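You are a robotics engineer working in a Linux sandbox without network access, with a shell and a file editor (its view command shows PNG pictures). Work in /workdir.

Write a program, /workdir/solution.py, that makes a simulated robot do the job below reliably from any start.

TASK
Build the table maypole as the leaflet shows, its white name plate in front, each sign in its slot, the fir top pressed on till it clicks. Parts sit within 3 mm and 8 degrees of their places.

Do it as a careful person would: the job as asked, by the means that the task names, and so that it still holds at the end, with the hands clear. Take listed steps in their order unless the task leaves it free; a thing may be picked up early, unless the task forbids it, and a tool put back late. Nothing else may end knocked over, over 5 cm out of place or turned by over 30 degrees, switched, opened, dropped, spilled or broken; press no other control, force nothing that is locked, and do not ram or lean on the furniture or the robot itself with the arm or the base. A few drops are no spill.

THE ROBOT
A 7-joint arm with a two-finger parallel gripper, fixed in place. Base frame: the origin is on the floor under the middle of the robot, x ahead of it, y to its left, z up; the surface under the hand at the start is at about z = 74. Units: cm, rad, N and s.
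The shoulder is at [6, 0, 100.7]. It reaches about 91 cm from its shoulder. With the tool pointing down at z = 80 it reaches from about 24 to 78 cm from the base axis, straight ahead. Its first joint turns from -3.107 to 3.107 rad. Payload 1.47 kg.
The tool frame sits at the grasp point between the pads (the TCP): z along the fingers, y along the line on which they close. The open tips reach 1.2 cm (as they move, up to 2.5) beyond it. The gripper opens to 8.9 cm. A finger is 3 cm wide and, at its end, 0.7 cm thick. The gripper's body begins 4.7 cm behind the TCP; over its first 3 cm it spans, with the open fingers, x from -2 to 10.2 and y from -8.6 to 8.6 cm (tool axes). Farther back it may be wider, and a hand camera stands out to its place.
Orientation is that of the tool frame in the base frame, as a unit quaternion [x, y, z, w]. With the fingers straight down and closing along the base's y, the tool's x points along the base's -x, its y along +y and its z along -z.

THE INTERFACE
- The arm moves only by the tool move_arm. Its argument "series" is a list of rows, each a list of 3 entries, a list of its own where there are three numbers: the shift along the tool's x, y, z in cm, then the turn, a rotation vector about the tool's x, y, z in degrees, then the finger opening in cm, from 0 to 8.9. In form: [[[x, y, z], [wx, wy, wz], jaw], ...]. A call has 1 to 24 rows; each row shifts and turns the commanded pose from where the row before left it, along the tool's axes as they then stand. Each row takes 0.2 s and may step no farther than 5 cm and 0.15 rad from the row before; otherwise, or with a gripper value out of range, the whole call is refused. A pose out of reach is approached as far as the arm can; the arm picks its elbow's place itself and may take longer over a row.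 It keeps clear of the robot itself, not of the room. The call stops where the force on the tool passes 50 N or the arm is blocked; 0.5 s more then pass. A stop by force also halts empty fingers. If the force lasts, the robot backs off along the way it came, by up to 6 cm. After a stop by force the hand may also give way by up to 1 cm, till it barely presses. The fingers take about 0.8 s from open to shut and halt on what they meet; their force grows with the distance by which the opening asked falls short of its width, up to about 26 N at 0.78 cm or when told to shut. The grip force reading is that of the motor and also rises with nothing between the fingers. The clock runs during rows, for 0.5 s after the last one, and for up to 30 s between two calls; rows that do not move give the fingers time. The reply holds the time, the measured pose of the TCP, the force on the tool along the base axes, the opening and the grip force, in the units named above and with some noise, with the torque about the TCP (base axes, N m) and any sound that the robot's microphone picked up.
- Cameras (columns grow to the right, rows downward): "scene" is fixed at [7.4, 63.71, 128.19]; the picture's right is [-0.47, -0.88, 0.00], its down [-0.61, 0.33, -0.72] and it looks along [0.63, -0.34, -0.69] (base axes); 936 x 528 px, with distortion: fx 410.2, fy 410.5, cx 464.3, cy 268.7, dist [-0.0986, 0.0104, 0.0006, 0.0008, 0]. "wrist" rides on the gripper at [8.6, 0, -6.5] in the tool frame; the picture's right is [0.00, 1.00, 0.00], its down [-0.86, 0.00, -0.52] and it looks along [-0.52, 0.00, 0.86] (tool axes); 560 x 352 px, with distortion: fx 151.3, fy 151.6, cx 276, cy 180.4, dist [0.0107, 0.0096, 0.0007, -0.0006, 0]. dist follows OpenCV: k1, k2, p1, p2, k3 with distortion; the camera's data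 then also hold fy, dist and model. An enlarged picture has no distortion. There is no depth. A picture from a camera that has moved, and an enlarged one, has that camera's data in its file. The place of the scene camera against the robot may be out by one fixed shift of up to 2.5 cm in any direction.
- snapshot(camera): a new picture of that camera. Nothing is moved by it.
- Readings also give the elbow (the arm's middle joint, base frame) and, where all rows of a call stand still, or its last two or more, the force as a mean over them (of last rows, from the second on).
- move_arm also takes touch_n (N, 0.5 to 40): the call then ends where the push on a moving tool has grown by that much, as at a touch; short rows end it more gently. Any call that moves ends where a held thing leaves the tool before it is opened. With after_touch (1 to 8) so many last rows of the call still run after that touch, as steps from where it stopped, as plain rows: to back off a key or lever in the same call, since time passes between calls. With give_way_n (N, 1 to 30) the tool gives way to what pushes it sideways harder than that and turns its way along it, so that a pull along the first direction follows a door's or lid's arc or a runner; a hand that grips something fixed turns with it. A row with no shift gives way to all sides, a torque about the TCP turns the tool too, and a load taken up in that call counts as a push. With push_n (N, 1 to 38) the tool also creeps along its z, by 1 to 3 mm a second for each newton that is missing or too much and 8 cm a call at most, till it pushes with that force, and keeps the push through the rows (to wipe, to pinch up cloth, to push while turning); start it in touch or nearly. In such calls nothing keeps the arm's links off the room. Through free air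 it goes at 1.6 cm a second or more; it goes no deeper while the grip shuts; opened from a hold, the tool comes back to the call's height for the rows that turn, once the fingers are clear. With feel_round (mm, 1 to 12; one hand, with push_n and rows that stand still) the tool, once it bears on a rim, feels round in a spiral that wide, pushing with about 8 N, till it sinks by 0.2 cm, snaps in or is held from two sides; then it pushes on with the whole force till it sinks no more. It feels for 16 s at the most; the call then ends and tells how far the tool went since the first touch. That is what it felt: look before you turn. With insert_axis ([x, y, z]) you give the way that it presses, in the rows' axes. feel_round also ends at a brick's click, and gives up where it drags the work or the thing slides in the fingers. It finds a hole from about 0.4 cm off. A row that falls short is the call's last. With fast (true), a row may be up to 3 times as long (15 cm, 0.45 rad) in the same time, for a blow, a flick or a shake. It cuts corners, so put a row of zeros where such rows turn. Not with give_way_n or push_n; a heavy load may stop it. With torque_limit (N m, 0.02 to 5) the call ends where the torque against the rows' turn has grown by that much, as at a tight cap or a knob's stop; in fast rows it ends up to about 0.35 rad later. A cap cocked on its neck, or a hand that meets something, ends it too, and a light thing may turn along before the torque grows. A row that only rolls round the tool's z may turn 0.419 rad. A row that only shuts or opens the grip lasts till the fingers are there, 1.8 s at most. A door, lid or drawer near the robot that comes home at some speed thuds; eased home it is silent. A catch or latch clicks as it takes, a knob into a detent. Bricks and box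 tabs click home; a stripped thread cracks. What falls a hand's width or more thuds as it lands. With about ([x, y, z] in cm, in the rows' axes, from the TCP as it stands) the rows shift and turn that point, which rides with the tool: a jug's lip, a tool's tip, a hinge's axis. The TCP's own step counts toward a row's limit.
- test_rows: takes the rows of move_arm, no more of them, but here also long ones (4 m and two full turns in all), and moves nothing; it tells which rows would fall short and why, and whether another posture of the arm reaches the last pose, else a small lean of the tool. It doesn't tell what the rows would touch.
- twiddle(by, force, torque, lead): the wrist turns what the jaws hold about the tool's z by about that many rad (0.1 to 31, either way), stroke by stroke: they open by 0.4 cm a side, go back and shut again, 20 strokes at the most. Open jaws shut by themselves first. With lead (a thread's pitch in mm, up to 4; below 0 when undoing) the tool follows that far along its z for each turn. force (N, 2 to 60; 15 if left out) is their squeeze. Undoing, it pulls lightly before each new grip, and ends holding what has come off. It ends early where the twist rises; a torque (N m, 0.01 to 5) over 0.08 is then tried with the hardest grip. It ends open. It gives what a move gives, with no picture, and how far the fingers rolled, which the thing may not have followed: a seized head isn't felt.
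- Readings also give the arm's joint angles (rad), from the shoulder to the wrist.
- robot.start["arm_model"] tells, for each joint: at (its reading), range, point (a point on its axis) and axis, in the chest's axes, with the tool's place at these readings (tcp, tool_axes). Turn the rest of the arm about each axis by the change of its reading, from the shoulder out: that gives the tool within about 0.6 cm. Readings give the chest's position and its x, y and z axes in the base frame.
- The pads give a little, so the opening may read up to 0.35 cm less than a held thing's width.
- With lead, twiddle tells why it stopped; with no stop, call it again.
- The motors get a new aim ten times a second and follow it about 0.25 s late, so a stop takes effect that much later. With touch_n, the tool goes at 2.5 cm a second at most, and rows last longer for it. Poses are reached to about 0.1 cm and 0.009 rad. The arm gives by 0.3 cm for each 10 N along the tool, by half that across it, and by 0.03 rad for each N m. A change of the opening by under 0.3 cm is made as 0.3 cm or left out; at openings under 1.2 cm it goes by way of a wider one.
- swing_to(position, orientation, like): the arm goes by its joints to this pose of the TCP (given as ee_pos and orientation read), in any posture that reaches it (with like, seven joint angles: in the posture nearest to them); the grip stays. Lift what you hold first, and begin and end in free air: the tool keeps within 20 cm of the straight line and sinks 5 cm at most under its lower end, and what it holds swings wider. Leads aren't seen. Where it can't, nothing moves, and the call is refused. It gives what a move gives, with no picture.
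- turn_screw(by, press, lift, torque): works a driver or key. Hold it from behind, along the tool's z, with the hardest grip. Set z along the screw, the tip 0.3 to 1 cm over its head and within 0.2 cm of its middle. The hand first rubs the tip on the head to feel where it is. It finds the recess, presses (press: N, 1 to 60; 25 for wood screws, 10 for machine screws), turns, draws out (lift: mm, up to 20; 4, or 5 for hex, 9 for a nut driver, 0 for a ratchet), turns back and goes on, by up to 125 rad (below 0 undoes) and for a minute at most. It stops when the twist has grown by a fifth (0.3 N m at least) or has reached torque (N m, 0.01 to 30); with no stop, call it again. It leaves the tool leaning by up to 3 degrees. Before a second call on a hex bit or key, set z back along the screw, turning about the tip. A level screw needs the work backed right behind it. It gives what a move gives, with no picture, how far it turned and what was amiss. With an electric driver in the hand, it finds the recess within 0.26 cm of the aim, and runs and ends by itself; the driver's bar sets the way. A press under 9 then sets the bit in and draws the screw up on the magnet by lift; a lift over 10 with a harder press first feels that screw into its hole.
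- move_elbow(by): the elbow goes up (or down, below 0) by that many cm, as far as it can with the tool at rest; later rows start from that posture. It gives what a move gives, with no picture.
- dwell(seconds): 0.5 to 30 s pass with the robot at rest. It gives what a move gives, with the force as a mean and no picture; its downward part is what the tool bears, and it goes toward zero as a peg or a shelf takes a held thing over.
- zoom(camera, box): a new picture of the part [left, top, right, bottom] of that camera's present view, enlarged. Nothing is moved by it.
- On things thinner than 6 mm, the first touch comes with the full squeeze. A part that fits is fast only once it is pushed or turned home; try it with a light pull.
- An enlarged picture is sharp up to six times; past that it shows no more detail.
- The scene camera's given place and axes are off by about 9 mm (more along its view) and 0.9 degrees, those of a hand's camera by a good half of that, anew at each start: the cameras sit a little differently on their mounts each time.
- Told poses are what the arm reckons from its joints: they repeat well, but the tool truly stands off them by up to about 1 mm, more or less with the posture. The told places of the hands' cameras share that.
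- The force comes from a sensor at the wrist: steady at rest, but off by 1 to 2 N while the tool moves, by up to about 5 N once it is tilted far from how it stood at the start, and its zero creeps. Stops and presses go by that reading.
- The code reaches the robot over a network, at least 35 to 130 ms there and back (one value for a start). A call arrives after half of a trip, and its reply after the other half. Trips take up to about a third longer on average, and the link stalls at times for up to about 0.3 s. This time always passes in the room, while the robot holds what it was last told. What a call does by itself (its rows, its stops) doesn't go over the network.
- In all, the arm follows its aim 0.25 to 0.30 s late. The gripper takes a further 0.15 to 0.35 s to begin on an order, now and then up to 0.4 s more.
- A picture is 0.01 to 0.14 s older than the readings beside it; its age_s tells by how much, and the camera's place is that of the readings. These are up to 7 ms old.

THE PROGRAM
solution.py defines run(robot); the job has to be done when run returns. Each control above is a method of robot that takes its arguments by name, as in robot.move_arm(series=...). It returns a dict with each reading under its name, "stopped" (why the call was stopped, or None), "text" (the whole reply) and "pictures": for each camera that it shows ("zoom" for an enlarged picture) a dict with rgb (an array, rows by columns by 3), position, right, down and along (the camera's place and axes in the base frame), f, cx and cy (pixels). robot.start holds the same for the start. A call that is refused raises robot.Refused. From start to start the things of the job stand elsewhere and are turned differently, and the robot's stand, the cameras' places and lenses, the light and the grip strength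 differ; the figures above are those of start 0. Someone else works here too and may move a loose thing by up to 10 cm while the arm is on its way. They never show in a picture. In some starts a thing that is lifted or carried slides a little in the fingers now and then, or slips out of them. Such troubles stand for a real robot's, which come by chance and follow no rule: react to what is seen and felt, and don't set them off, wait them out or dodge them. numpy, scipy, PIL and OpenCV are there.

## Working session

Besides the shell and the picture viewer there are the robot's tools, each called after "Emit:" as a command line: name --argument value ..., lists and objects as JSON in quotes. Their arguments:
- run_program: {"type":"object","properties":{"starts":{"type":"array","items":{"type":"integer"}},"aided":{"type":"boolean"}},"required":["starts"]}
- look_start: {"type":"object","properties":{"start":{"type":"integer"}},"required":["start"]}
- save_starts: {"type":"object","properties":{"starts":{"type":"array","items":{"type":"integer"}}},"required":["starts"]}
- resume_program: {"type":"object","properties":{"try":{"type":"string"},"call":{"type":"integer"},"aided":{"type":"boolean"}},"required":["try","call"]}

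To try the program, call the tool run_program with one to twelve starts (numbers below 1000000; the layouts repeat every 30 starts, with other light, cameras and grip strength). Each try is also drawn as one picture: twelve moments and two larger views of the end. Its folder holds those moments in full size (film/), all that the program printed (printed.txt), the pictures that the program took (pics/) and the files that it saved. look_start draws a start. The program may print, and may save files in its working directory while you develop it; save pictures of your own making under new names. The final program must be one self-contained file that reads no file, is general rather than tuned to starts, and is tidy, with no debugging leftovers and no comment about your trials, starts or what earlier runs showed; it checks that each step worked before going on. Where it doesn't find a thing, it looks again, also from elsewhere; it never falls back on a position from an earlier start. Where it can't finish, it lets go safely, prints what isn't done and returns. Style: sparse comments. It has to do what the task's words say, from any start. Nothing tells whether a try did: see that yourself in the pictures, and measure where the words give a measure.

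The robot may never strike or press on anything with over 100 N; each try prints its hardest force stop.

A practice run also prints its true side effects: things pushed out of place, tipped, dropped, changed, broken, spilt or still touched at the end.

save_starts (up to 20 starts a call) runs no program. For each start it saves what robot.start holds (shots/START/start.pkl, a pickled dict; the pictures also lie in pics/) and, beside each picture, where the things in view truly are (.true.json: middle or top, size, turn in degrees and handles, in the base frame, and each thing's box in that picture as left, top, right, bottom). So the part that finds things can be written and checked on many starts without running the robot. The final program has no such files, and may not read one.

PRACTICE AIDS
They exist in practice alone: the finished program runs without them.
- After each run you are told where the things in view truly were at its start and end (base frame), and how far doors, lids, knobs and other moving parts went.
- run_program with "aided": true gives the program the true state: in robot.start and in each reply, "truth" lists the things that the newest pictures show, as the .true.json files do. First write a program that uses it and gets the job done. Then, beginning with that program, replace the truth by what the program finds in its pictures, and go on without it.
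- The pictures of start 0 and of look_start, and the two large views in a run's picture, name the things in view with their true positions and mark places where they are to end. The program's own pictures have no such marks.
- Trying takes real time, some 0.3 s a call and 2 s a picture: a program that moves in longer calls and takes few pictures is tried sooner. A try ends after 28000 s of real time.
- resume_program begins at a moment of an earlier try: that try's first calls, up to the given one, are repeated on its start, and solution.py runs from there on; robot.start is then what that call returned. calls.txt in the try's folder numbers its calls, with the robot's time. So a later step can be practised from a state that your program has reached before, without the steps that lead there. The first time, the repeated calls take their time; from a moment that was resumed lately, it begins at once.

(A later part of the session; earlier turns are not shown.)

```bash
cd /workdir && cat src/g_job.py src/h_hand.py
```

```text
# ---------------------------------------------------------------- keeping track of the things

Sweep = namedtuple('Sweep', 'views centre reach')


class Bench:
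    """Knows where the things are, and looks for them with the arm."""

    def __init__(self, robot):
        self.arm = Arm(robot)
        self.eyes = Eyes(robot, self.arm)
        self.table, self.area = TABLE, None
        kinds = [FOOT, LEAFLET, HOLDER, *SIGNS, BOARD, TIP, SECTION, SECTION, LONG_ARM, SHORT_ARM, LARGE_WREATH,
                 SMALL_WREATH, FIR_TOP]
        self.things = [Thing(kind) for kind in kinds]
        self.foot, self.leaflet, self.holder = self.things[:3]
        self.board = self.things[kinds.index(BOARD)]
        self.built = [self.foot]
        self.held = self.hold = self.in_hand = None

    def known(self, *but):
        return [(t.shape, t.pose) for t in self.things if t.pose is not None and t is not self.held and t not in but]

    def loose(self):
        return [thing for thing in self.things[2:] if thing not in self.built and thing is not self.held]

    def room(self, *but):
        load = apply(self.in_hand, self.held.shape.cloud) if self.held else np.zeros((1, 3))
        return Room(self.arm.chain, self.table, self.known(*but), self.arm.width, load)

    def below(self, point):
        return np.r_[point[:2], self.table]

    def go(self, H):
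        self.arm.travel(H, self.room())

    def go_first(self, poses):
        """Goes to the first of the poses that the arm can get to; tells whether there was one."""
        room = self.room()
        for H in poses:
            q = self.arm.chain.solve(H)
            if q is not None and room.gap(q) > 1.5:
                try:
                    self.arm.travel(H, room)
                    return True
                except NoWay:
                    pass
        return False

    def sweep(self, spots, height, reach):
        """Views of the table round each spot: from as nearly above as the arm gets, and from the next spot."""
        views = []
        for spot, last in zip(spots, np.roll(spots, 1, axis=0)):
            side = self.arm.chain.bearing(spot)
            if self.go_first(hand_pose(spot, side, slant) @ shift(z=-height - extra) @ turn(y=0.3) @ pose(-CAMERA)
                             for extra in (0, 8) for slant in (0, 0.15, -0.15, 0.3, -0.3, 0.45, -0.45, 0.6, 0.75)):
                views += [self.shoot(point, 20) for point in (spot, last) if self.eyes.covers(point)]
        return Sweep(views, np.mean(spots, axis=0), reach)

    def overview(self, bearing):
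        views = []
        for radius, height, tilt in ((38, 46, 0.5), (50, 42, 0.35)):
            p = self.arm.chain.shoulder * (1, 1, 0) + apply(turn(z=bearing), (radius, 0, self.table + height))
            H = hand_pose(p, bearing, tilt)
            self.arm.swing(H, self.arm.chain.solve(H))
            views.append(self.eyes.shoot(p, 100))
        return views

    def find_foot(self):
        """Finds the foot and the leaflet from high up."""
        arm = self.arm
        arm.line(shift(z=max(0.0, self.table + 38 - arm.hand[2, 3])) @ arm.hand)
        first = arm.chain.bearing(arm.hand[:3, 3])
        for bearing in np.clip(first + np.array([0, 0.8, -0.8, 1.6, -1.6]), -1.8, 1.8):
            views = self.overview(bearing)
            found = sightings(FOOT, views, (), colour_spots(FOOT, views, (), self.below(arm.hand[:3, 3]), 70)[:6])
            note('foot', np.array([a for a, _ in found]))  #DEV
            if found and found[0][0] > 0.55:
                foot = found[0][1]
                views += self.overview(arm.chain.bearing(foot[:3, 3]))
                foot = sightings(FOOT, views[2:], (), [self.below(foot[:3, 3])])[0][1]
                score, leaflet = find_leaflet(views, foot)
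                note('leaflet', score)  #DEV
                if score > 0.45:
                    self.foot.pose, self.leaflet.pose = foot, leaflet
                    return views[2:]
        raise Trouble('the foot and the leaflet are not to be seen')

    def calibrate(self, overviews):
        """Measures the camera's mount and the foot; tells whether all views of the foot agree."""
        target = apply(self.foot.pose, (0, 0, 2.4))
        side, views = self.arm.chain.bearing(target), []
        for roll, tilt, back in ((0, 0.1, 24), (0, 0.45, 12), (0, -0.3, 12), (1.4, -0.4, 12), (1.7, 0.1, 12),
                                 (-1.4, -0.4, 12), (-1.7, 0.1, 12)):
            if self.go_first(hand_pose(target, side + roll, share * tilt) @ shift(-5, 0, -back - extra)
                             for share, extra in ((1, 0), (0.6, 3), (0.3, 8), (0, 14))):
                views.append(self.eyes.shoot(target, 8.5))
        self.foot.pose = self.eyes.calibrate(overviews + views, FOOT.levelled(self.foot.pose))
        note('views', np.array([agreement(FOOT.shape, self.foot.pose, [view]) for view in overviews + views]))  #DEV
        if any(agreement(FOOT.shape, self.foot.pose, [view]) < 0.55 for view in overviews + views):
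            self.eyes.mount = self.eyes.told
            return False
        self.table = self.foot.pose[2, 3]
        self.leaflet.pose = fit_resting(LEAFLET, self.leaflet.pose, overviews, (), rise=0.5, reaches=(1.5, 1, 0.5))
        return True

    def survey(self, offset=0.0):
        """Views of the whole work area."""
        spots = [(-14, 16), (-40, 16), (-40, -5), (-14, -5), (14, -5), (40, -5), (40, 16), (14, 16)]
        return self.sweep(apply(self.foot.pose, [(x + offset, y - offset / 2, 0) for x, y in spots]), 42, 62)

    def look_round(self, point, height=36):
        """Views of the table round the point."""
        T = pose(self.below(point)) @ turn(z=self.arm.chain.bearing(point))
        return self.sweep(apply(T, [(5, 10, 0), (-9, 0, 0), (5, -10, 0)]), height, 24)

    def candidates(self, thing, sweep, known, guesses=()):
        """The places in which the sweep seems to show the thing, with their scores, the likeliest first."""
        kind, found, distinct = thing.kind, [], []
        rack, places = (self.holder, HOLDER_SLOTS) if kind in SIGNS else (self.board, BOARD_PEGS * (kind is TIP))
        if rack.pose is not None:
            found = sightings(kind, sweep.views, known, (), [rack.pose @ place for place in places])
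            found = [(score + 0.35 * (kind in SIGNS and not thing.handled), T) for score, T in found]
        if not found or found[0][0] < 0.6 or thing.hint is not None:
            spots = colour_spots(kind, sweep.views, known, sweep.centre, sweep.reach)
            spots = [spot for spot in spots if np.linalg.norm((spot - self.arm.chain.shoulder)[:2]) < 88]
            found += sightings(kind, sweep.views, known, spots[:8], guesses)
        if kind is HOLDER:
            signs = [other.shape for other in self.things if other.kind in SIGNS and not other.handled]
            found = [(score * stocked(T, signs, sweep.views), T) for score, T in found]
        for score, T in sorted(found, key=lambda item: -item[0]):
            if score > 0.4 and all(apart(T, other)[0] > 1.5 for _, other in distinct):
                distinct.append((score, self.facing(T, HALF) if kind is HOLDER else T))
        note('  candidates', kind.name, *['%.2f %s' % (a, np.round(apply(T, kind.shape.middle), 1)) for a, T in distinct[:3]])  #DEV
        return distinct

    def review(self, sweep, things):
        """Looks in the sweep for those of the things that are missing, or may not be where they were."""
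        former = {}
        for thing in things:
            if thing.pose is not None and np.linalg.norm(thing.middle - sweep.centre) < sweep.reach:
                found = sightings(thing.kind, sweep.views, self.known(thing), (), [thing.pose])
                former[thing] = found[0][0] if found else 0.0, thing.pose
        for thing, (score, _) in former.items():
            if score < (0.75 if thing is self.holder else 0.5):
                thing.pose = None
        for thing in things:
            if thing.pose is None:
                found = self.candidates(thing, sweep, self.known())
                if thing in former:
                    found.append((max(former[thing][0] + 0.1, 0.55), former[thing][1]))
                thing.pose = max(found, key=lambda item: item[0], default=(0, None))[1]

    def take_stock(self):
        if not any(self.calibrate(self.find_foot()) for _ in range(3)):
            raise Trouble('the views of the foot do not agree')
        for offset in (0, 8):
            missing = [thing for thing in self.things if thing.pose is None]
            if missing:
                self.review(self.survey(offset), missing)
        self.area = Delaunay(np.vstack([apply(T, shape.corners)[:, :2] for shape, T in self.known()]))

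    def bears(self, thing, shape, T):
        """Whether the thing lies right under the shape at T."""
        points = apply(T, shape.cloud)
        under = points[points[:, 2] < points[:, 2].min() + 0.3] - 0.4 * UP
        return thing.pose is not None and thing.shape.solids[0].distance(apply(inv(thing.pose), under)).min() < 0

    def ground(self, thing, T):
        """The height of what the thing would rest on at T."""
        if thing.kind in SIGNS and lean(T) < 0.35:
            return self.table + HOLDER_SLOTS[0][2, 3]
        return max([self.table] + [self.table + other.shape.solids[0].high[0, 2] for other in self.loose()
                                   if other.kind in SLABS and other is not thing and self.bears(other, thing.shape, T)])

    def keyed(self, kind, T):
        """The pose squared up with the board, if it is that of the tip on the board's square peg."""
        for peg in BOARD_PEGS * (kind is TIP and self.board.pose is not None):
            distance, angle = apart(self.board.pose @ peg, T)
            if distance < 0.8 and angle < QUARTER / 2:
                return T @ turn(z=wrap(heading((self.board.pose @ peg)[:3, 0]) - heading(T[:3, 0])))
        return T

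    def inspect(self, thing):
        """Measures a thing from two sides; tells whether it is there."""
        kind, others, views = thing.kind, self.known(thing), []
        for _ in range(2):
            beside = views[0].camera[:3, 3] if views else None
            poses = viewpoints(self.room(), self.arm.aim, kind, thing.pose, others, beside)
            if self.go_first(itertools.islice(poses, 8)):
                views.append(self.shoot(thing.middle, thing.shape.radius + 2))
        if not views:
            return False
        score, T = fit_closely(kind, thing.pose, views, others)
        if score < 0.45 or likeness(kind, T, views[-1:], others) < 0.25:
            report('NOT THERE', thing, score)  #DEV
            return False
        thing.pose, level = T, fit_resting(kind, kind.levelled(T), views, others, 0.001, 0.3, FINE)
        if likeness(kind, level, views, others) > score - (0.12 if apart(level, T)[1] < 0.06 else 0.04):
            ray = sum(unit(view.camera[:3, 3] - thing.middle) for view in views)
            drop = self.ground(thing, level) - kind.shape.bottom(level)
            thing.pose = self.keyed(kind, pose(drop * ray / ray[2]) @ level if abs(drop) < 0.6 else level)
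        report('inspect', thing, score, '%.2f' % likeness(kind, level, views, others), 'free', delta(pose(thing.middle), thing.pose, T))  #DEV
        return True

    def locate(self, thing, guesses=()):
        """Makes sure of a loose thing's place, and looks ever farther afield if it is not there."""
        if thing.pose is not None:
            if self.inspect(thing):
                return
            thing.lose()
        for offset in [None] * (thing.hint is not None) + [-4, 6]:
            sweep = self.look_round(thing.hint) if offset is None else self.survey(offset)
            self.review(sweep, [other for other in self.loose() if other is not thing])
            for _, T in self.candidates(thing, sweep, self.known(), guesses)[:3]:
                thing.pose = T
                if self.inspect(thing):
                    return
                thing.pose = None
        raise Lost('the %s is nowhere to be seen' % thing.kind.name)

    def locate_maypole(self):
        """Follows the foot, with all that stands on it, if it has been moved."""
        def carry(before):
            for thing in self.built[1:]:
                thing.pose = self.foot.pose @ inv(before) @ thing.pose
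        before = self.foot.pose
        found = self.candidates(self.foot, self.look_round(self.foot.middle, 52), self.known(*self.built), [before])
        if found and apart(found[0][1], before)[0] > 0.3:
            self.foot.pose = found[0][1]
            carry(before)
            self.inspect(self.foot)
            carry(found[0][1])

    def facing(self, T, period):
        """The like pose that is turned as the foot is."""
        return T @ turn(z=period * np.round((heading(self.foot.pose[:3, 0]) - heading(T[:3, 0])) / period))

    def skew(self, T):
        """How far a part at T has to be turned to line up with the foot."""
        return wrap(heading(self.foot.pose[:3, 0]) - heading(T[:3, 0]), QUARTER)

    def shoot(self, point, radius):
        """A view of something other than the held part."""
        view = self.eyes.shoot(point, radius)
        view.load = (self.held.shape, self.in_hand) if self.held else None
        return view


# ---------------------------------------------------------------- handling the parts

class Handler(Bench):
    """Takes parts up and puts them down."""

    def check_hold(self):
        if abs(self.arm.width - self.hold.width) > 0.4:
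            raise Trouble('the %s is not in the fingers as it should be' % self.held.kind.name)

    def back_off(self):
        """Rises till the hand and its load are clear of everything."""
        arm, room = self.arm, self.room()
        for _ in range(3):
            rise, q = 0.0, arm.posture()
            while q is not None and rise < 18 and room.gap(q) < 2.8:
                q = arm.chain.solve(shift(z=rise + 1) @ arm.aim, q, strict=False)
                rise += q is not None
            if rise == 0 or arm.line(shift(z=rise) @ arm.aim, step=0.5, touch_n=15):
                return

    def grasp(self, part, grip):
        """Closes the fingers on the part, with a look from above it and another just before."""
        arm, kind, shape = self.arm, part.kind, part.shape
        arm.set_jaw(grip.opening)
        self.go(shift(z=headroom(shape, part.pose, part.pose @ grip.tool)) @ part.pose @ grip.tool)
        others, views, before = self.known(part), [], part.pose
        for least in (0.4, 0.25):
            views.append(self.shoot(part.middle, min(shape.radius, 6) + 1))
            T = refine(shape, part.pose, views, [0.1, 0.1, 0.005, 0.001, 0.001, 0.02 * (kind not in POLES)], others,
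                       FINE[1:], before)
            report('take', part, agreement(shape, T, views[-1:], others), delta(pose(part.middle), part.pose, T))  #DEV
            if agreement(shape, T, views[-1:], others) < least:
                raise Trouble('the %s is no longer where it was' % kind.name)
            part.pose = T
            arm.settle(T @ grip.tool, 1.5 * UP)
            if apart(arm.hand, T @ grip.tool)[0] > 0.4:
                raise Trouble('the fingers met something at the %s' % kind.name)
        arm.set_jaw(0)
        if abs(arm.width - grip.hold.width) > 0.4:
            arm.set_jaw(grip.opening)
            raise Trouble('the fingers missed the %s' % kind.name)
        self.held, self.hold, self.in_hand = part, grip.hold, inv(arm.hand) @ part.pose
        self.in_hand[1, 3] -= apply(self.in_hand, grip.hold.point)[1]
        part.handled = True

    def take(self, part, grip):
        self.grasp(part, grip)
        self.back_off()
        self.check_hold()

    def look_in_hand(self):
        """Measures how the part sits in the fingers; tells whether it has slid."""
        self.check_hold()
        kind, shape = self.held.kind, self.held.shape
        view = self.eyes.shoot(apply(self.arm.hand @ self.in_hand, shape.middle), min(shape.radius, 7) + 1)
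        T = view.hand @ self.in_hand
        pads = view.hand @ pose(apply(self.in_hand, self.hold.point))
        frame = inv(T) @ pads @ turn(y=np.arctan2(-pads[2, 0], -pads[2, 2]))
        spin = 0.01 * (kind.folds == 2)

        def fit(P, bonus, spread=(0.02, 0.05, 0.06, 0.002, 0.005, spin), reaches=FINE[2:]):
            P = refine(shape, P, [view], spread, reaches=reaches, frame=P @ frame)
            return agreement(shape, P, [view]) + bonus, P
        downwards = np.outer(np.arange(-0.8, 1.6, 0.05), (T @ frame)[:3, 2])
        fits = [fit(T, 0), fit(search(shape, [T], downwards, [view], 0.1)[0][1], -0.04)]
        if self.hold.width > 0.8:  # a sign that is held by its faces shows only its edge
            axis = np.arange(-1.5, 1.6, 0.15)
            poses = [pads @ turn(y=a) @ inv(pads) @ T for a in np.arange(-0.7, 0.71, 0.07)]
            rough = search(shape, poses, grid(axis, [0], axis) @ pads[:3, :3].T, [view], 0.15)
            fits += [fit(P, -0.09, (0.3, 0.05, 0.3, 0.005, 0.1, 3 * spin), FINE) for _, P in fits + rough[:3]]
        score, best = max(fits, key=lambda item: item[0] - 0.15 * apart(T, item[1])[1])
        self.in_hand = inv(view.hand) @ best
        self.held.pose = best  #DEV
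        distance, angle = apart(T @ frame, best @ frame)
        report('in hand', self.held, score, 'SLID' * int(distance > 0.2 or angle > 0.05), np.array([a for a, _ in fits[:3]]), delta(pads, T, best))  #DEV
        if score < 0.3:
            raise BadGrip('the %s is not to be made out in the fingers' % kind.name)
        return distance > 0.2 or angle > 0.05

    def let_go(self, opening, back=0.0):
        arm, part = self.arm, self.held
        self.check_hold()
        part.pose = arm.hand @ self.in_hand
        arm.set_jaw(opening)
        self.held = None
        if back:
            arm.line(arm.aim @ shift(z=-back), step=0.3, touch_n=8)
        self.back_off()

    def lay(self, T, height=4.0):
        """Puts the held part down at T."""
        arm, opening = self.arm, self.arm.width + 1.4
        self.go(shift(z=height) @ T @ inv(self.in_hand))
        way = min(height + 0.6, finger_low(arm.aim, opening) - self.table - 0.05)
        arm.line(shift(z=-way) @ arm.aim, step=0.3, touch_n=3)
        self.let_go(opening, back=1.5)

    def shove(self, part):
        """Pushes a part that the fingers cannot get round into the open."""
        arm = self.arm
        for start, end in itertools.islice(shoves(self.room(part), part.shape, part.pose, self.known(part), self.area), 8):
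            arm.set_jaw(0)
            if self.go_first([shift(z=7) @ start]):
                note('  SHOVE', start[:3, 3], (end - start)[:3, 3], start[:3, 2])  #DEV
                if arm.line(start, step=0.5, touch_n=4):
                    arm.line(end, step=0.3, touch_n=4)
                    arm.line(pose(0.6 * unit((start - end)[:3, 3])) @ arm.aim)
                    part.pose = pose((arm.hand - start)[:3, 3]) @ part.pose
                part.handled = True
                self.back_off()
                return part.lose()
        raise Trouble('the hand cannot get at the %s' % part.kind.name)

    def free_spots(self, part):
        """Free places on the table between the things, within easy reach."""
        cloud = self.room(part).cloud[:-1]
        spots = apply(self.foot.pose, grid(np.arange(-44, 45, 2), np.arange(-20, 31, 2), [0]))
        space = cKDTree(cloud[:, :2]).query(spots[:, :2])[0] - part.shape.radius
        inside = self.area.find_simplex((spots[:, None] + circle(3, 0, 6))[..., :2]).min(1) >= 0
        radius = np.linalg.norm((spots - self.arm.chain.shoulder)[:, :2], axis=1)
        cost = np.abs(radius - 50) / 4 - np.minimum(space, 9)
        chosen = []
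        for k in np.argsort(cost):
            if inside[k] and space[k] > 1 and all(np.linalg.norm(spots[k] - spot) > 8 for spot in chosen):
                chosen.append(spots[k])
        return chosen[:5]

    def move_over(self, part, suits=lambda T: True):
        """Lays the part down anew in a free place, in a pose that suits."""
        room = self.room(part)
        usable = sorted(itertools.islice(picks(room, part.kind, part.pose, final=False), 40), key=lambda g: g.cost)
        for T in layings(part.kind, part.pose, self.free_spots(part)):
            grip = next((g for g in usable if can_lay(room, part.kind, T, g.tool, g.hold.width)), None)
            if grip and suits(part.kind.levelled(T)):
                note('  RELAY', T[:3, 3], lean(T))  #DEV
                self.take(part, grip)
                self.look_in_hand()
                return self.lay(T)
        self.shove(part)

    def set_aside(self):
        """Puts the held part down in any free place."""
        part, room = self.held, self.room()
        self.hold = self.hold._replace(width=self.arm.width)
        for T in layings(part.kind, self.arm.hand @ self.in_hand, self.free_spots(part)):
            if can_lay(room, part.kind, T, inv(self.in_hand), self.hold.width):
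                note('  ASIDE', T[:3, 3], lean(T))  #DEV
                return self.lay(T, 7.0)
        raise Trouble('there is no place to put the %s down' % part.kind.name)

    def recover(self, keep):
        """Gets the hand clear after a mishap; it keeps that part if it still has it well."""
        arm = self.arm
        if self.held:
            arm.follow([arm.aim] * 4)
            if arm.width < 0.2:
                self.held.pose = arm.hand @ self.in_hand
                self.held.lose()
                self.held = None
        self.back_off()
        if self.held and (self.held is not keep or abs(arm.width - self.hold.width) > 0.4):
            self.set_aside()
```

```bash
cd /workdir && cat src/i_build.py dev/harness.py dev/build.py dev/sum.py dev/show.sh
```

```text
# ---------------------------------------------------------------- building

def tries(side, twisty):
    """Small changes of pose with which a part is offered to its seat; the place is least sure towards side."""
    shifts = np.vstack([circle(0.1, 0, 4)[[0, 2, 1, 3]], circle(0.22, 0, 8), circle(0.36, 0, 2)])
    turns = [turn(z=0.22 * k) for k in (1, -1, 2, -2, 3, -3)] * twisty
    return [pose()] * 2 + turns + [pose(p) for p in apply(turn(z=side), shifts)]


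def tab_shows(before, after, in_hand):
    """Whether the end of the held sign's tab is still to be seen in the second view as it was in the first."""
    corners = apply(before.hand @ in_hand, box(1.45, 0.6, -0.1, 0.45, ANY).corners)
    region = cv2.fillConvexPoly(np.zeros(before.image.shape[:2]), cv2.convexHull(np.int32(before.project(corners))), 1)
    tab = region * (before.colours[WOOD] > 0.5)
    same = np.abs(np.log((after.image + 0.05) / (before.image + 0.05))).max(2) < 0.3
    note('  tab', round(tab.sum() / region.sum(), 2), round(np.sum(tab * same) / (tab.sum() + 1), 2))  #DEV
    return np.sum(tab * same) > 0.62 * tab.sum() + 0.01 * region.sum()


class Builder(Handler):
    def goal(self, step):
        """Where the step's part belongs, on the maypole as it stands."""
        mate = self.built[step.on].pose
        if step.kind in SIGNS:
            return self.facing(mate, HALF) @ step.seat
        T = self.facing(mate @ step.seat, QUARTER)
        play = HALF if self.built[step.on].kind is TIP else 0.04
        return T @ turn(z=np.clip(self.skew(T), -play, play))

    def seated(self, part, step):
        off = inv(self.goal(step)) @ part.pose
        note('  off seat', off[:3, 3], round(np.degrees(lean(off)), 1), 'skew', round(np.degrees(self.skew(part.pose)), 1)) if np.hypot(*off[:2, 3]) < 3 else 0  #DEV
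        proud = 0.25 * (step.kind in (TIP, FIR_TOP))
        return np.hypot(*off[:2, 3]) < 0.35 and -0.4 < off[2, 3] < 0.28 + proud and lean(off) < 0.12

    def finished(self, part):
        """Whether a part on its seat has clicked or is lined up, whichever it needs."""
        if part.kind is FIR_TOP:
            return self.arm.clicked
        limit = 0.2 / part.shape.radius if part.kind in SLABS else 0.1
        return part.kind in (*SIGNS, TIP) or abs(self.skew(part.pose)) < limit

    def fetch(self, part, step):
        """Takes the part so that it can go on its seat, or else makes that possible."""
        for other in self.loose():
            if other is not part and other.kind.holds and other.pose is not None:
                if part.kind in SLABS and self.bears(part, other.shape, other.pose):
                    self.locate(other)
                    return self.move_over(other)
        room, goal = self.room(part), self.goal(step)
        grip = direct_grip(room, step, part.pose, goal)
        if grip:
            note('  grip', round(grip.cost, 2), grip.hold.width, grip.opening, 'tilt', round(np.degrees(np.arctan2(grip.tool[2, 0], -grip.tool[2, 2]))), 'yaw', round(np.degrees(azimuth(grip.tool)), 1))  #DEV
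            self.take(part, grip)
        else:
            self.move_over(part, lambda T: direct_grip(room, step, T, goal, 1))

    def shift_mate(self, mate, T):
        """Notes a new pose for a part of the maypole; a cross arm takes its signs along."""
        for sign in self.signs_on(mate):
            sign.pose = T @ inv(mate.pose) @ sign.pose
        mate.pose = T

    def signs_on(self, mate):
        return [part for part, step in zip(self.built[1:], STEPS) if step.kind in SIGNS and self.built[step.on] is mate]

    def sight_seat(self, step, spin):
        """Measures, from both sides of the way down, the part that the held one goes on."""
        mate, views = self.built[step.on], []
        others, mouth = self.known(mate), apply(self.goal(step), step.depth * UP)
        H = shift(z=step.depth + 4) @ self.goal(step) @ spin @ inv(self.in_hand)

        def merit(P):
            sight = Sight(self.eyes.lens, P, self.eyes.mount, self.arm.width, (self.held.shape, self.in_hand))
            points, _, _, _, weight, _ = outline(mate.shape, mate.pose, sight, others)
            near = np.exp(-np.sum((apply(mate.pose, points) - mouth) ** 2, axis=1) / 9)
            return np.log(weight @ near + 0.01) - 0.06 * apart(H, P)[0]
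        for side in (1, -1):
            poses = [shift(z=up) @ H @ shift(x, side * y, -back)
                     for up, x, y, back in itertools.product((0, -5), (0, -4, -8), (3.5, 7), (0, 4, 9))]
            if self.go_first(sorted(poses, key=merit, reverse=True)):
                views.append(self.shoot(mouth - UP, 6.5))
        spread = [0.15, 0.15, 0.01, 0.001, 0.003, 0.03 * (mate.kind not in POLES)]
        T = refine(mate.shape, mate.pose, views, spread, others, (0.45,) + FINE)
        note('  mate', delta(self.foot.pose, mate.pose, T), round(agreement(mate.shape, T, views, others), 2), *[np.round((inv(H) @ v.hand)[:3, 3]) for v in views])  #DEV
        if agreement(mate.shape, T, views, others) > 0.45:
            self.shift_mate(mate, T)
        elif not self.measure(mate):
            self.set_aside()
            self.locate_maypole()
            raise Trouble('the %s was not where it had been' % mate.kind.name)

    def measure(self, part):
        """Inspects a part of the maypole."""
        before, there = part.pose, self.inspect(part)
        after, part.pose = part.pose, before
        self.shift_mate(part, after)
        return there

    def insert(self, step):
        """Lowers the held part onto its seat, by touch, and lets go."""
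        arm, kind = self.arm, step.kind
        self.look_in_hand()
        seat = seating(self.room(), step, self.goal(step), inv(self.in_hand), self.hold.width)
        if not seat:
            raise BadGrip('the %s cannot be set in this grip' % kind.name)
        _, spin, opening = seat
        self.sight_seat(step, spin)
        goal = self.goal(step) @ spin
        self.go(shift(z=step.depth + 3) @ goal @ inv(self.in_hand))
        arm.clicked = False
        for k, change in enumerate(tries(azimuth(inv(self.in_hand)), self.hold.round and kind in POLES)):
            if k % 2 == 0 and self.look_in_hand():
                raise Trouble('the %s slid in the fingers' % kind.name)
            if self.offer(step, goal @ change):
                return self.finish(step, goal, opening)
        raise BadGrip('the %s does not find its seat' % kind.name)

    def offer(self, step, goal):
        """Tries once to lower the held part to the goal; if it will not go, lifts it off again."""
        arm = self.arm

        def height():
            self.check_hold()
            return (inv(goal) @ arm.hand @ self.in_hand)[2, 3]

        def look_at_tab():
            return self.eyes.shoot((arm.hand @ self.in_hand)[:3, 3], 2.5) if step.kind in SIGNS else None
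        arm.settle(shift(z=step.depth + 0.3) @ goal @ inv(self.in_hand), self.in_hand[:3, 3])
        before, above = look_at_tab(), arm.aim
        star = circle(0.13, -0.15, 7)[2 * np.arange(23) % 7] - np.outer(np.arange(23), 0.022 * UP)
        arm.follow([pose(p) @ above for p in star], touch_n=2.5)
        felt = height() - step.depth  #DEV
        arm.line(pose(np.r_[above[:2, 3], arm.aim[2, 3]], above[:3, :3]))
        arm.line(shift(z=-1.0) @ above, step=0.1, touch_n=2.5)
        note('  peck', (inv(goal) @ arm.hand @ self.in_hand)[:3, 3] - step.depth * UP, round(felt, 2), arm.force)  #DEV
        missed = before and tab_shows(before, look_at_tab(), self.in_hand)  # a cross arm tips too easily to be felt
        rest = 0.25 * (step.kind is FIR_TOP)
        if height() < step.depth - 0.45 and not missed:
            for force in (2.5, 3) if step.kind in SIGNS else (4, 6, 9):
                if height() > rest + 0.12:
                    arm.line(shift(z=-height() - 0.05) @ arm.aim, step=0.25, touch_n=force)
                    note('  down', (inv(goal) @ arm.hand @ self.in_hand)[:3, 3], arm.force)  #DEV
            if height() < rest + 0.3:
                return True
        arm.line(shift(z=step.depth + 0.4 - height()) @ arm.aim, step=0.3)
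        return False

    def finish(self, step, T, opening):
        """Turns the held part about the pole till the pose T lines up, and lets go."""
        part, mate, angle = self.held, self.built[step.on], self.skew(T)
        if abs(angle) > 0.01 and part.kind is not FIR_TOP:
            twist = mate.pose @ turn(z=angle) @ inv(mate.pose)
            note('  twist', round(np.degrees(angle), 1))  #DEV
            self.arm.line(twist @ self.arm.aim, step=0.15, touch_n=6)
            turned = mate if part.kind in SIGNS else part
            self.shift_mate(turned, twist @ turned.pose)
        self.let_go(opening)

    def press(self, part):
        """Presses the part down with the tips of the shut fingers, ever harder, till it clicks."""
        arm, tips = self.arm, tip_reach(0) * UP
        top = apply(part.pose, part.shape.top(pose()) * UP)
        arm.set_jaw(0)
        if not self.go_first(hand_pose(top + 3 * UP, side, tilt) @ pose(-tips) for tilt in (0, 0.15, 0.3)
                             for side in (azimuth(arm.aim), arm.chain.bearing(top))):
            raise NoWay('the hand cannot get over the %s' % part.kind.name)
        arm.settle(shift(z=-2.4) @ arm.aim, tips)
        arm.line(shift(z=-1.6) @ arm.aim, step=0.12, touch_n=2.5)
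        start = arm.hand
        note('  touch top', apply(arm.hand, tips) - top)  #DEV
        for _ in range(24):
            moved = arm.follow([shift(z=-0.2) @ arm.aim] * 3, slack=6)
            note('  press', arm.hand[:3, 3] - start[:3, 3], arm.force, arm.width, arm.reply.get('heard'))  #DEV
            if arm.clicked or not moved or arm.force[2] > 43 or start[2, 3] - arm.hand[2, 3] > 1.2:
                break
        arm.follow([blend(arm.aim, arm.hand, t) for t in (0.2, 0.4, 0.6, 0.8, 1)])
        self.back_off()

    def touch_up(self, part, step):
        """Presses a part on its seat home, or takes hold of it once more to line it up."""
        if part.kind is FIR_TOP:
            return self.press(part)
        grip = min(itertools.islice(picks(self.room(part), part.kind, part.pose, final=False), 8),
                   key=lambda g: g.cost, default=None)
        note('  TOUCH UP', grip and grip.hold.point)  #DEV
        if grip:
            self.grasp(part, grip)
            self.finish(step, part.pose, grip.opening)

    def add(self, step):
        """Carries out one step of the leaflet."""
        part = max((thing for thing in self.loose() if thing.kind is step.kind),
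                   key=lambda thing: 0 if thing.pose is None else thing.shape.bottom(thing.pose))
        touch_ups, trouble = 0, None
        for _ in range(16):
            try:
                if trouble:
                    self.recover(None if isinstance(trouble, (BadGrip, NoWay)) else part)
                    trouble = None
                if self.held:
                    self.insert(step)
                self.locate(part, [shift(z=z) @ self.goal(step) for z in np.arange(0, step.depth + 0.4, 0.7)])
                if not self.seated(part, step):
                    self.fetch(part, step)
                elif self.finished(part) or touch_ups == 2:
                    return self.built.append(part)
                else:
                    touch_ups += 1
                    self.touch_up(part, step)
            except Lost:
                raise
            except Trouble as mishap:
                print('Trying again:', mishap)
                trouble = mishap
        raise Trouble('the %s would not go on' % step.kind.name)

    def line_up_arms(self):
        """Turns each cross arm till it runs along the name plate."""
        for part, step in zip(self.built[1:], STEPS):
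            for _ in range(3 * (part.kind in SLABS)):
                try:
                    if not self.measure(part) or self.finished(part):
                        break
                    self.touch_up(part, step)
                except Trouble as mishap:
                    print('Trying again:', mishap)
                    self.recover(None)

    def build(self):
        self.take_stock()
        for step in STEPS:
            note('STEP', step.kind.name)  #DEV
            self.add(step)
            if step.kind in (TIP, FIR_TOP):
                self.line_up_arms()

    def withdraw(self):
        """Empties the hand and takes it well away from the maypole."""
        self.recover(None)
        side = self.arm.chain.bearing(self.arm.hand[:3, 3])
        base = self.arm.chain.shoulder * (1, 1, 0)
        self.go_first(hand_pose(base + apply(turn(z=side), (radius, 0, self.table + 46)), side, 0.3) for radius in (34, 42))


def run(robot):
    builder = Builder(robot)
    TAP.builder = builder  #DEV
    try:
        builder.build()
        print('The maypole is built.')
    except Trouble as trouble:
        print('Stopped: %s.' % trouble)
        print('Not put on:', ', '.join(step.kind.name for step in STEPS[len(builder.built) - 1:]) or 'nothing')
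    try:
        builder.withdraw()
    except Trouble as trouble:
        print('The hand is not clear: %s.' % trouble)


# ---- dev harness
import pickle, time, traceback, builtins
np.set_printoptions(precision=2, suppress=True, linewidth=200)
NOTES = []
class Tap:
    builder = None
    def __init__(s, robot):
        s.r = robot; s.Refused = robot.Refused; s.start = robot.start; s.log = [('start', {}, s.strip(robot.start), None)]; s.truth = []; s.t = 0; s.places = {}
    def strip(s, o):
        return dict(o, pictures={c: {k: v for k, v in p.items() if k != 'rgb'} for c, p in (o.get('pictures') or {}).items()})
    def state(s):
        b = s.builder
        return b and dict(things=[(t.kind.name, t.pose) for t in b.things], held=b.held and b.things.index(b.held), in_hand=b.in_hand, hold=b.hold and tuple(b.hold), mount=b.eyes.mount, told=b.eyes.told, tc=b.eyes.table_colour, table=b.table, width=b.arm.width, built=[b.things.index(t) for t in b.built])
    def __getattr__(s, name):
        def call(**kw):
            o = getattr(s.r, name)(**kw); s.log.append((name, kw, s.strip(o), s.state() if name == 'zoom' else None)); s.t = o.get('t', s.t)
            if o.get('truth') and name == 'zoom': s.truth = o['truth']
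            if o.get('heard') or o.get('stopped') and 'as much as was asked' not in o['stopped']: note('!!', name, o.get('stopped'), o.get('heard'), o.get('ee_pos'), o.get('grip_width'))
            return o
        return call
def note(*a): NOTES.append(' '.join(['[%d %.0fs]' % (len(TAP.log) - 1, TAP.t)] + [str(x) for x in a]))
def print(*a): note('>>', *a)
def delta(frame, A, B):
    D = inv(frame) @ B @ inv(A) @ frame
    return '(%.2f %.2f %.2f|%.1f %.1f %.1f)' % (*D[:3, 3], *np.degrees(rotvec(D[:3, :3])))
def report(tag, thing, score, *more):
    text = ''
    if thing.pose is not None:
        text = '%s lean %.0f yaw %.1f' % (thing.middle, np.degrees(lean(thing.pose)), np.degrees(heading(thing.pose[:3, 0])))
        L = [t for t in TAP.truth if thing.kind.name in t['name']]
        if L and tag != 'find':
            t = min(L, key=lambda t: np.linalg.norm(thing.middle - t['centre'])); text += ' err %s yaw %s tilt %s' % (thing.middle - t['centre'], t['yaw'], t['tilt'])
    note(' ', tag, thing.kind.name, '%.2f' % score, text, *more)
_run = run
def run(robot):
    global TAP
    TAP = Tap(robot); t0 = time.process_time()
    try: _run(TAP)
    except Exception: print('CRASH', traceback.format_exc())
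    note('cpu', round(time.process_time() - t0))
    pickle.dump(TAP.log, open('log.pkl', 'wb')); open('notes.txt', 'w').write('\n'.join(NOTES) + '\n')
import glob,sys
s=''.join(open(f).read() for f in sorted(glob.glob('src/*.py')))
if 'final' in sys.argv: s=''.join(l for l in s.splitlines(True) if not l.rstrip().endswith('#DEV'))
else: s+=open('dev/harness.py').read()+''.join(open(f).read() for f in sys.argv[1:])
open('solution.py','w').write(s); compile(s,'solution.py','exec'); print(len(s.splitlines()),'lines')
# usage: sum.py RUNNO  -> compact summary
import sys,glob,re
for d in sorted(glob.glob(f'runs/{sys.argv[1]}_start*'),key=lambda d:int(d.split('start')[1])):
    try: L=open(d+'/notes.txt').read().splitlines()
    except Exception: print(d,'no notes'); continue
    print('==',d,L[-1], 'pecks',sum(' peck ' in l for l in L)); step='';n=0
    for l in L:
        if 'STEP' in l: step=l.split('STEP')[1]
        if re.search('>>|!!|SLID|RELAY|ASIDE|TOUCH UP|INJECT',l) and 'None snap' not in l:
            n+=1
            if n<=int(sys.argv[2] if len(sys.argv)>2 else 8) or 'Stopped' in l or 'built' in l: print('  ',step[:14].ljust(14),re.sub(r'\s+',' ',l).replace('; the commanded pose is now the measured one','')[:210])
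#!/bin/bash
# show.sh RUN from to [grep -v pattern]
awk -v a=$2 -v b=$3 '{n=substr($1,2)+0; if(n>=a&&n<=b)print}' runs/$1/notes.txt | grep -Ev "${4:-XXXX}" | sed -E 's/ +/ /g; s/ [0-9]+s\]/]/; s/\[ /[/g; s/ \]/]/g; s/([^0-9])0\.([0-9])/\1.\2/g' | cut -c1-190
```

```bash
cd /workdir && cat src/d_find.py dev/lib.py
```

```text
# ---------------------------------------------------------------- finding

def colour_spots(kind, views, known, centre, reach):
    """Places on the table with a patch of the kind's colour that no known thing accounts for."""
    axis = np.arange(-reach, reach, 0.5)
    ground = (centre + grid(axis, axis, [0])).reshape(len(axis), len(axis), 3)
    heights = (1.2, 3.0, 4.8) if kind in POLES else (1.0, 2.5)
    votes, count = np.zeros((2, len(axis), len(axis), len(heights)))
    for view in views:
        shown = view.colours[kind.colour].copy()
        for shape, T in list(known) + [(FINGER, view.hand @ P) for P in finger_poses(view.jaw)]:
            for solid in shape.solids:
                alike = solid.colour == kind.colour or solid.colour == STRIPED and kind.colour in (RED, WHITE)
                if alike or shape is LEAFLET.shape:
                    points = apply(T, shape.cloud if shape is LEAFLET.shape else solid.corners)
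                    points = points[apply(inv(view.camera), points)[:, 2] > 2]
                    if len(points):
                        hull = cv2.convexHull(np.int32(view.project(points)))
                        cv2.polylines(cv2.fillConvexPoly(shown, hull, 0), [hull], True, 0, 5)
        for k, height in enumerate(heights):
            pixels = view.project(ground + height * UP)
            votes[..., k] += sample(shown, pixels) * view.inside(pixels)
            count[..., k] += view.inside(pixels)
    votes /= count + 0.3
    sigma = 0.6 * min(kind.shape.radius, 7)
    blobs = (cv2.GaussianBlur(votes, (0, 0), sigma) - 0.9 * cv2.GaussianBlur(votes, (0, 0), 4 * sigma)).max(2)
    peaks = (blobs == cv2.dilate(blobs, np.ones((9, 9)))) & (blobs > 0.004)
    spots = ground[peaks][np.argsort(-blobs[peaks])]
    around = np.vstack([circle(kind.shape.radius + extra, 0) for extra in (2, 5, 8)])
    return [spot for spot in spots[:40] if bareness(spot + around, views) > 0.25]


def best_views(views, point, most=3):
    """The sharpest views of the point, each from another place."""
    chosen = []
    for view in sorted(views, key=lambda view: -view.f / np.linalg.norm(view.camera[:3, 3] - point)):
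        if view.inside(view.project(point), 8) and all(apart(view.camera, other.camera)[0] > 1 for other in chosen):
            chosen.append(view)
    return chosen[:most]


def overlap(shape, T, others):
    """The share of the shape's surface that lies within the others."""
    points = apply(T, shape.points[:300] - 0.15 * shape.normals[:300])
    inside = np.zeros(len(points), bool)
    for other, P in others:
        if np.linalg.norm(apply(P, other.middle) - apply(T, shape.middle)) < other.radius + shape.radius:
            inside |= other.distance(apply(inv(P), points)) < 0
    return inside.mean()


def bareness(points, views):
    """How much of the plain table top the views show at the points."""
    values = [np.zeros(1)]
    for view in views:
        pixels = view.project(points)
        u, v = pixels[view.inside(pixels)].astype(int).T
        values.append(view.colours[BARE, v, u])
    return np.concatenate(values).mean()


def fit_resting(kind, T, views, others, tilt=0.01, rise=0.15, reaches=(0.6, 0.45, 0.3, 0.2, 0.12, 0.07)):
    frame, spread = pose(apply(T, kind.shape.middle)), [1, 1, rise, tilt, tilt, 0.5]
    if kind.round and lean(T) > 1:
        frame, spread[3] = frame @ turn(z=heading(T[:3, 2])), 0.5 if kind.colour == RED else tilt
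    return refine(kind.shape, T, views, spread, others, reaches, frame=frame)


def likeness(kind, T, views, others):
    """The agreement, with due weight on the dowel that tells the tip from a section."""
    score = agreement(kind.shape, T, views, others)
    if kind in POLES:
        dowel = agreement(DOWEL, T @ shift(z=10.6 if kind is TIP else 8.9), views, others)
        return (score + dowel) / 2 if kind is TIP else score - max(dowel - 0.35, 0) * 0.6
    return score


def fit_closely(kind, T, views, others):
    """The pose near T that close views bear out best, with its likeness."""
    shape, axis = kind.shape, np.arange(-1, 1.1, 0.25)
    centre = pose(apply(T, shape.middle))
    if kind in POLES:
        poses = [T @ turn(z=a) for a in all_round(16)]
    else:
        poses = [centre @ turn(z=a) @ inv(centre) @ T for a in np.linspace(-0.28, 0.28, int(shape.radius) // 2 * 2 + 3)]
    rough = search(shape, poses, grid(axis, axis, axis), views, 0.25, others)[:4]
    fits = [fit_resting(kind, T, views, others, 0.1, 0.5)]
    fits += [fit_resting(kind, P, views, others, 0.1, 0.5, FINE) for _, P in rough]
    return max(((likeness(kind, P, views, others), P) for P in fits), key=lambda item: item[0])


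def sightings(kind, views, known, spots, guesses=(), reach=None):
    """Poses of such a thing near the spots or the guesses, with their agreement, the likeliest first."""
    shape, rough = kind.shape, []
    reach = reach or max(2.5, 0.75 * shape.radius if kind.colour in (BROWN, WOOD, GREEN) else 0)
    axis = np.arange(-reach, reach + 0.1, 0.5)
    offsets = grid(axis, axis, (0, 1.3, 2.3) if kind.holds else (0,))
    for spot in spots:
        rough += search(shape, [pose(spot) @ T for T in kind.rests], offsets, best_views(views, spot + 2 * UP), 0.5)[:3]
    rough = [T for _, T in sorted(rough, key=lambda item: -item[0]) if overlap(shape, T, known) < 0.3]
    found = []
    for T in rough[:9] + [T for T in guesses if overlap(shape, T, known) < 0.3]:
        near = best_views(views, apply(T, shape.middle))
        T = fit_resting(kind, T, near, known)
        if overlap(shape, T, known) < 0.3:
            around = apply(T, shape.middle) + circle(0.6 * shape.radius + 3, -1)
            found.append((likeness(kind, T, near, known) * min(0.75 + 0.6 * bareness(around, near), 1), T))
    return sorted(found, key=lambda item: -item[0])


def stocked(holder, signs, views):
    """From 0.6 to 1: how far the views show the signs in the slots of a holder at that pose."""
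    near = best_views(views, holder[:3, 3])
    fits = [search(sign, [holder @ slot for slot in HOLDER_SLOTS], np.zeros((1, 3)), near, 0.5)[0][0] for sign in signs]
    return np.clip(0.5 + np.mean(fits or 1), 0.6, 1)


def find_leaflet(views, foot):
    poses = [foot @ shift(y=25) @ turn(z=a) for a in np.arange(-0.6, 0.61, 0.04)]
    offsets = grid(np.arange(-35, 36), np.arange(-14, 25), [0]) @ foot[:3, :3].T
    rough = search(LEAFLET.shape, poses, offsets, views, 1.0)[:4]
    fits = [fit_resting(LEAFLET, T, views, (), reaches=(1.5, 1.0, 0.6, 0.4)) for _, T in rough]
    return max(((agreement(LEAFLET.shape, T, views), T) for T in fits), key=lambda item: item[0])


class Eyes:
    """The wrist camera."""

    def __init__(self, robot, arm):
        self.robot, self.arm = robot, arm
        self.lens = robot.snapshot(camera='wrist')['pictures']['wrist']
        self.told = inv(arm.hand) @ self.camera(self.lens)
        self.mount = self.told
        self.table_colour = None

    @staticmethod
    def camera(picture):
        axes = np.array([picture['right'], picture['down'], picture['along']]).T
        return pose(picture['position'], Rotation.from_matrix(axes).as_matrix())

    def covers(self, point):
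        p = apply(inv(self.arm.hand @ self.mount), point)
        return abs(p[0]) < 1.5 * p[2] and -0.9 * p[2] < p[1] < 0.6 * p[2]

    def shoot(self, point, radius):
        """A view of all within radius of the point."""
        lens, p = self.lens, apply(inv(self.arm.hand @ self.mount), point)
        size = np.array(lens['rgb'].shape[1::-1])
        depth = max(p[2], 1.0)
        half = size * np.clip(lens['f'] * radius * np.linalg.norm(p) / depth ** 2 / size[1], 1 / 12, 1 / 2)
        centre = np.clip((lens['cx'], lens['cy']) + lens['f'] * p[:2] / depth, half, size - half)
        picture = self.robot.zoom(camera='wrist', box=np.r_[centre - half, centre + half].tolist())['pictures']['zoom']
        if self.table_colour is None:
            self.table_colour = self.commonest_colour(picture['rgb'])
        return View(picture, self.camera(picture) @ inv(self.told), self.mount, self.table_colour, self.arm.width)

    @staticmethod
    def commonest_colour(rgb):
        h, w = rgb.shape[:2]
        pixels = np.float32(rgb[h // 5:h // 2:2, w // 4:3 * w // 4:2]).reshape(-1, 3) + 1
        logs = np.log(pixels)
        tones = np.c_[np.diff(logs) / 0.03, logs.mean(1) / 0.25]
        return np.median(pixels[max(cKDTree(tones).query_ball_point(tones[::20], 1), key=len)], axis=0)

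    def calibrate(self, views, foot):
        """Finds the camera's true place on the hand from views of the foot; gives the foot's pose."""
        shape, start, axis = FOOT.shape, self.told, np.arange(-2.4, 2.5, 0.2)
        matches = []
        for view in views:
            T = search(shape, [foot], grid(axis, axis, (-1, 0, 1)), [view], 0.3)[0][1]
            matches.append(match(shape, fit_resting(FOOT, T, [view], (), rise=1), view, 0.08))

        def placed(x):
            return pose(x[6:9]) @ foot @ turn(z=x[9])

        def errors(x):
            self.mount = pose(x[:3]) @ start @ turn(*x[3:6])
            parts = [x[:3] / 0.5, x[3:6] / 0.01]
            for view, (points, found, normal, weight, _, _) in zip(views, matches):
                view.mount = self.mount
                parts.append(np.sqrt(6 * weight) * dot(found - view.project(apply(placed(x), points)), normal))
            return np.concatenate(parts)
        x = np.zeros(10)
        for reach in (0.25, 0.12, 0.08, 0.08):
            x = least_squares(errors, x, loss='soft_l1', f_scale=0.5).x
            errors(x)
            matches = [match(shape, placed(x), view, reach) for view in views]
        note('calib', x[:3], np.degrees(x[3:6]), placed(x)[:3, 3], np.median(abs(errors(x))))  #DEV
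        return placed(x)
import glob as _g
for _f in sorted(_g.glob('src/*.py')): exec(compile(open(_f).read(),_f,'exec'))
exec(open('dev/util.py').read())
def note(*a): print(*a)
```

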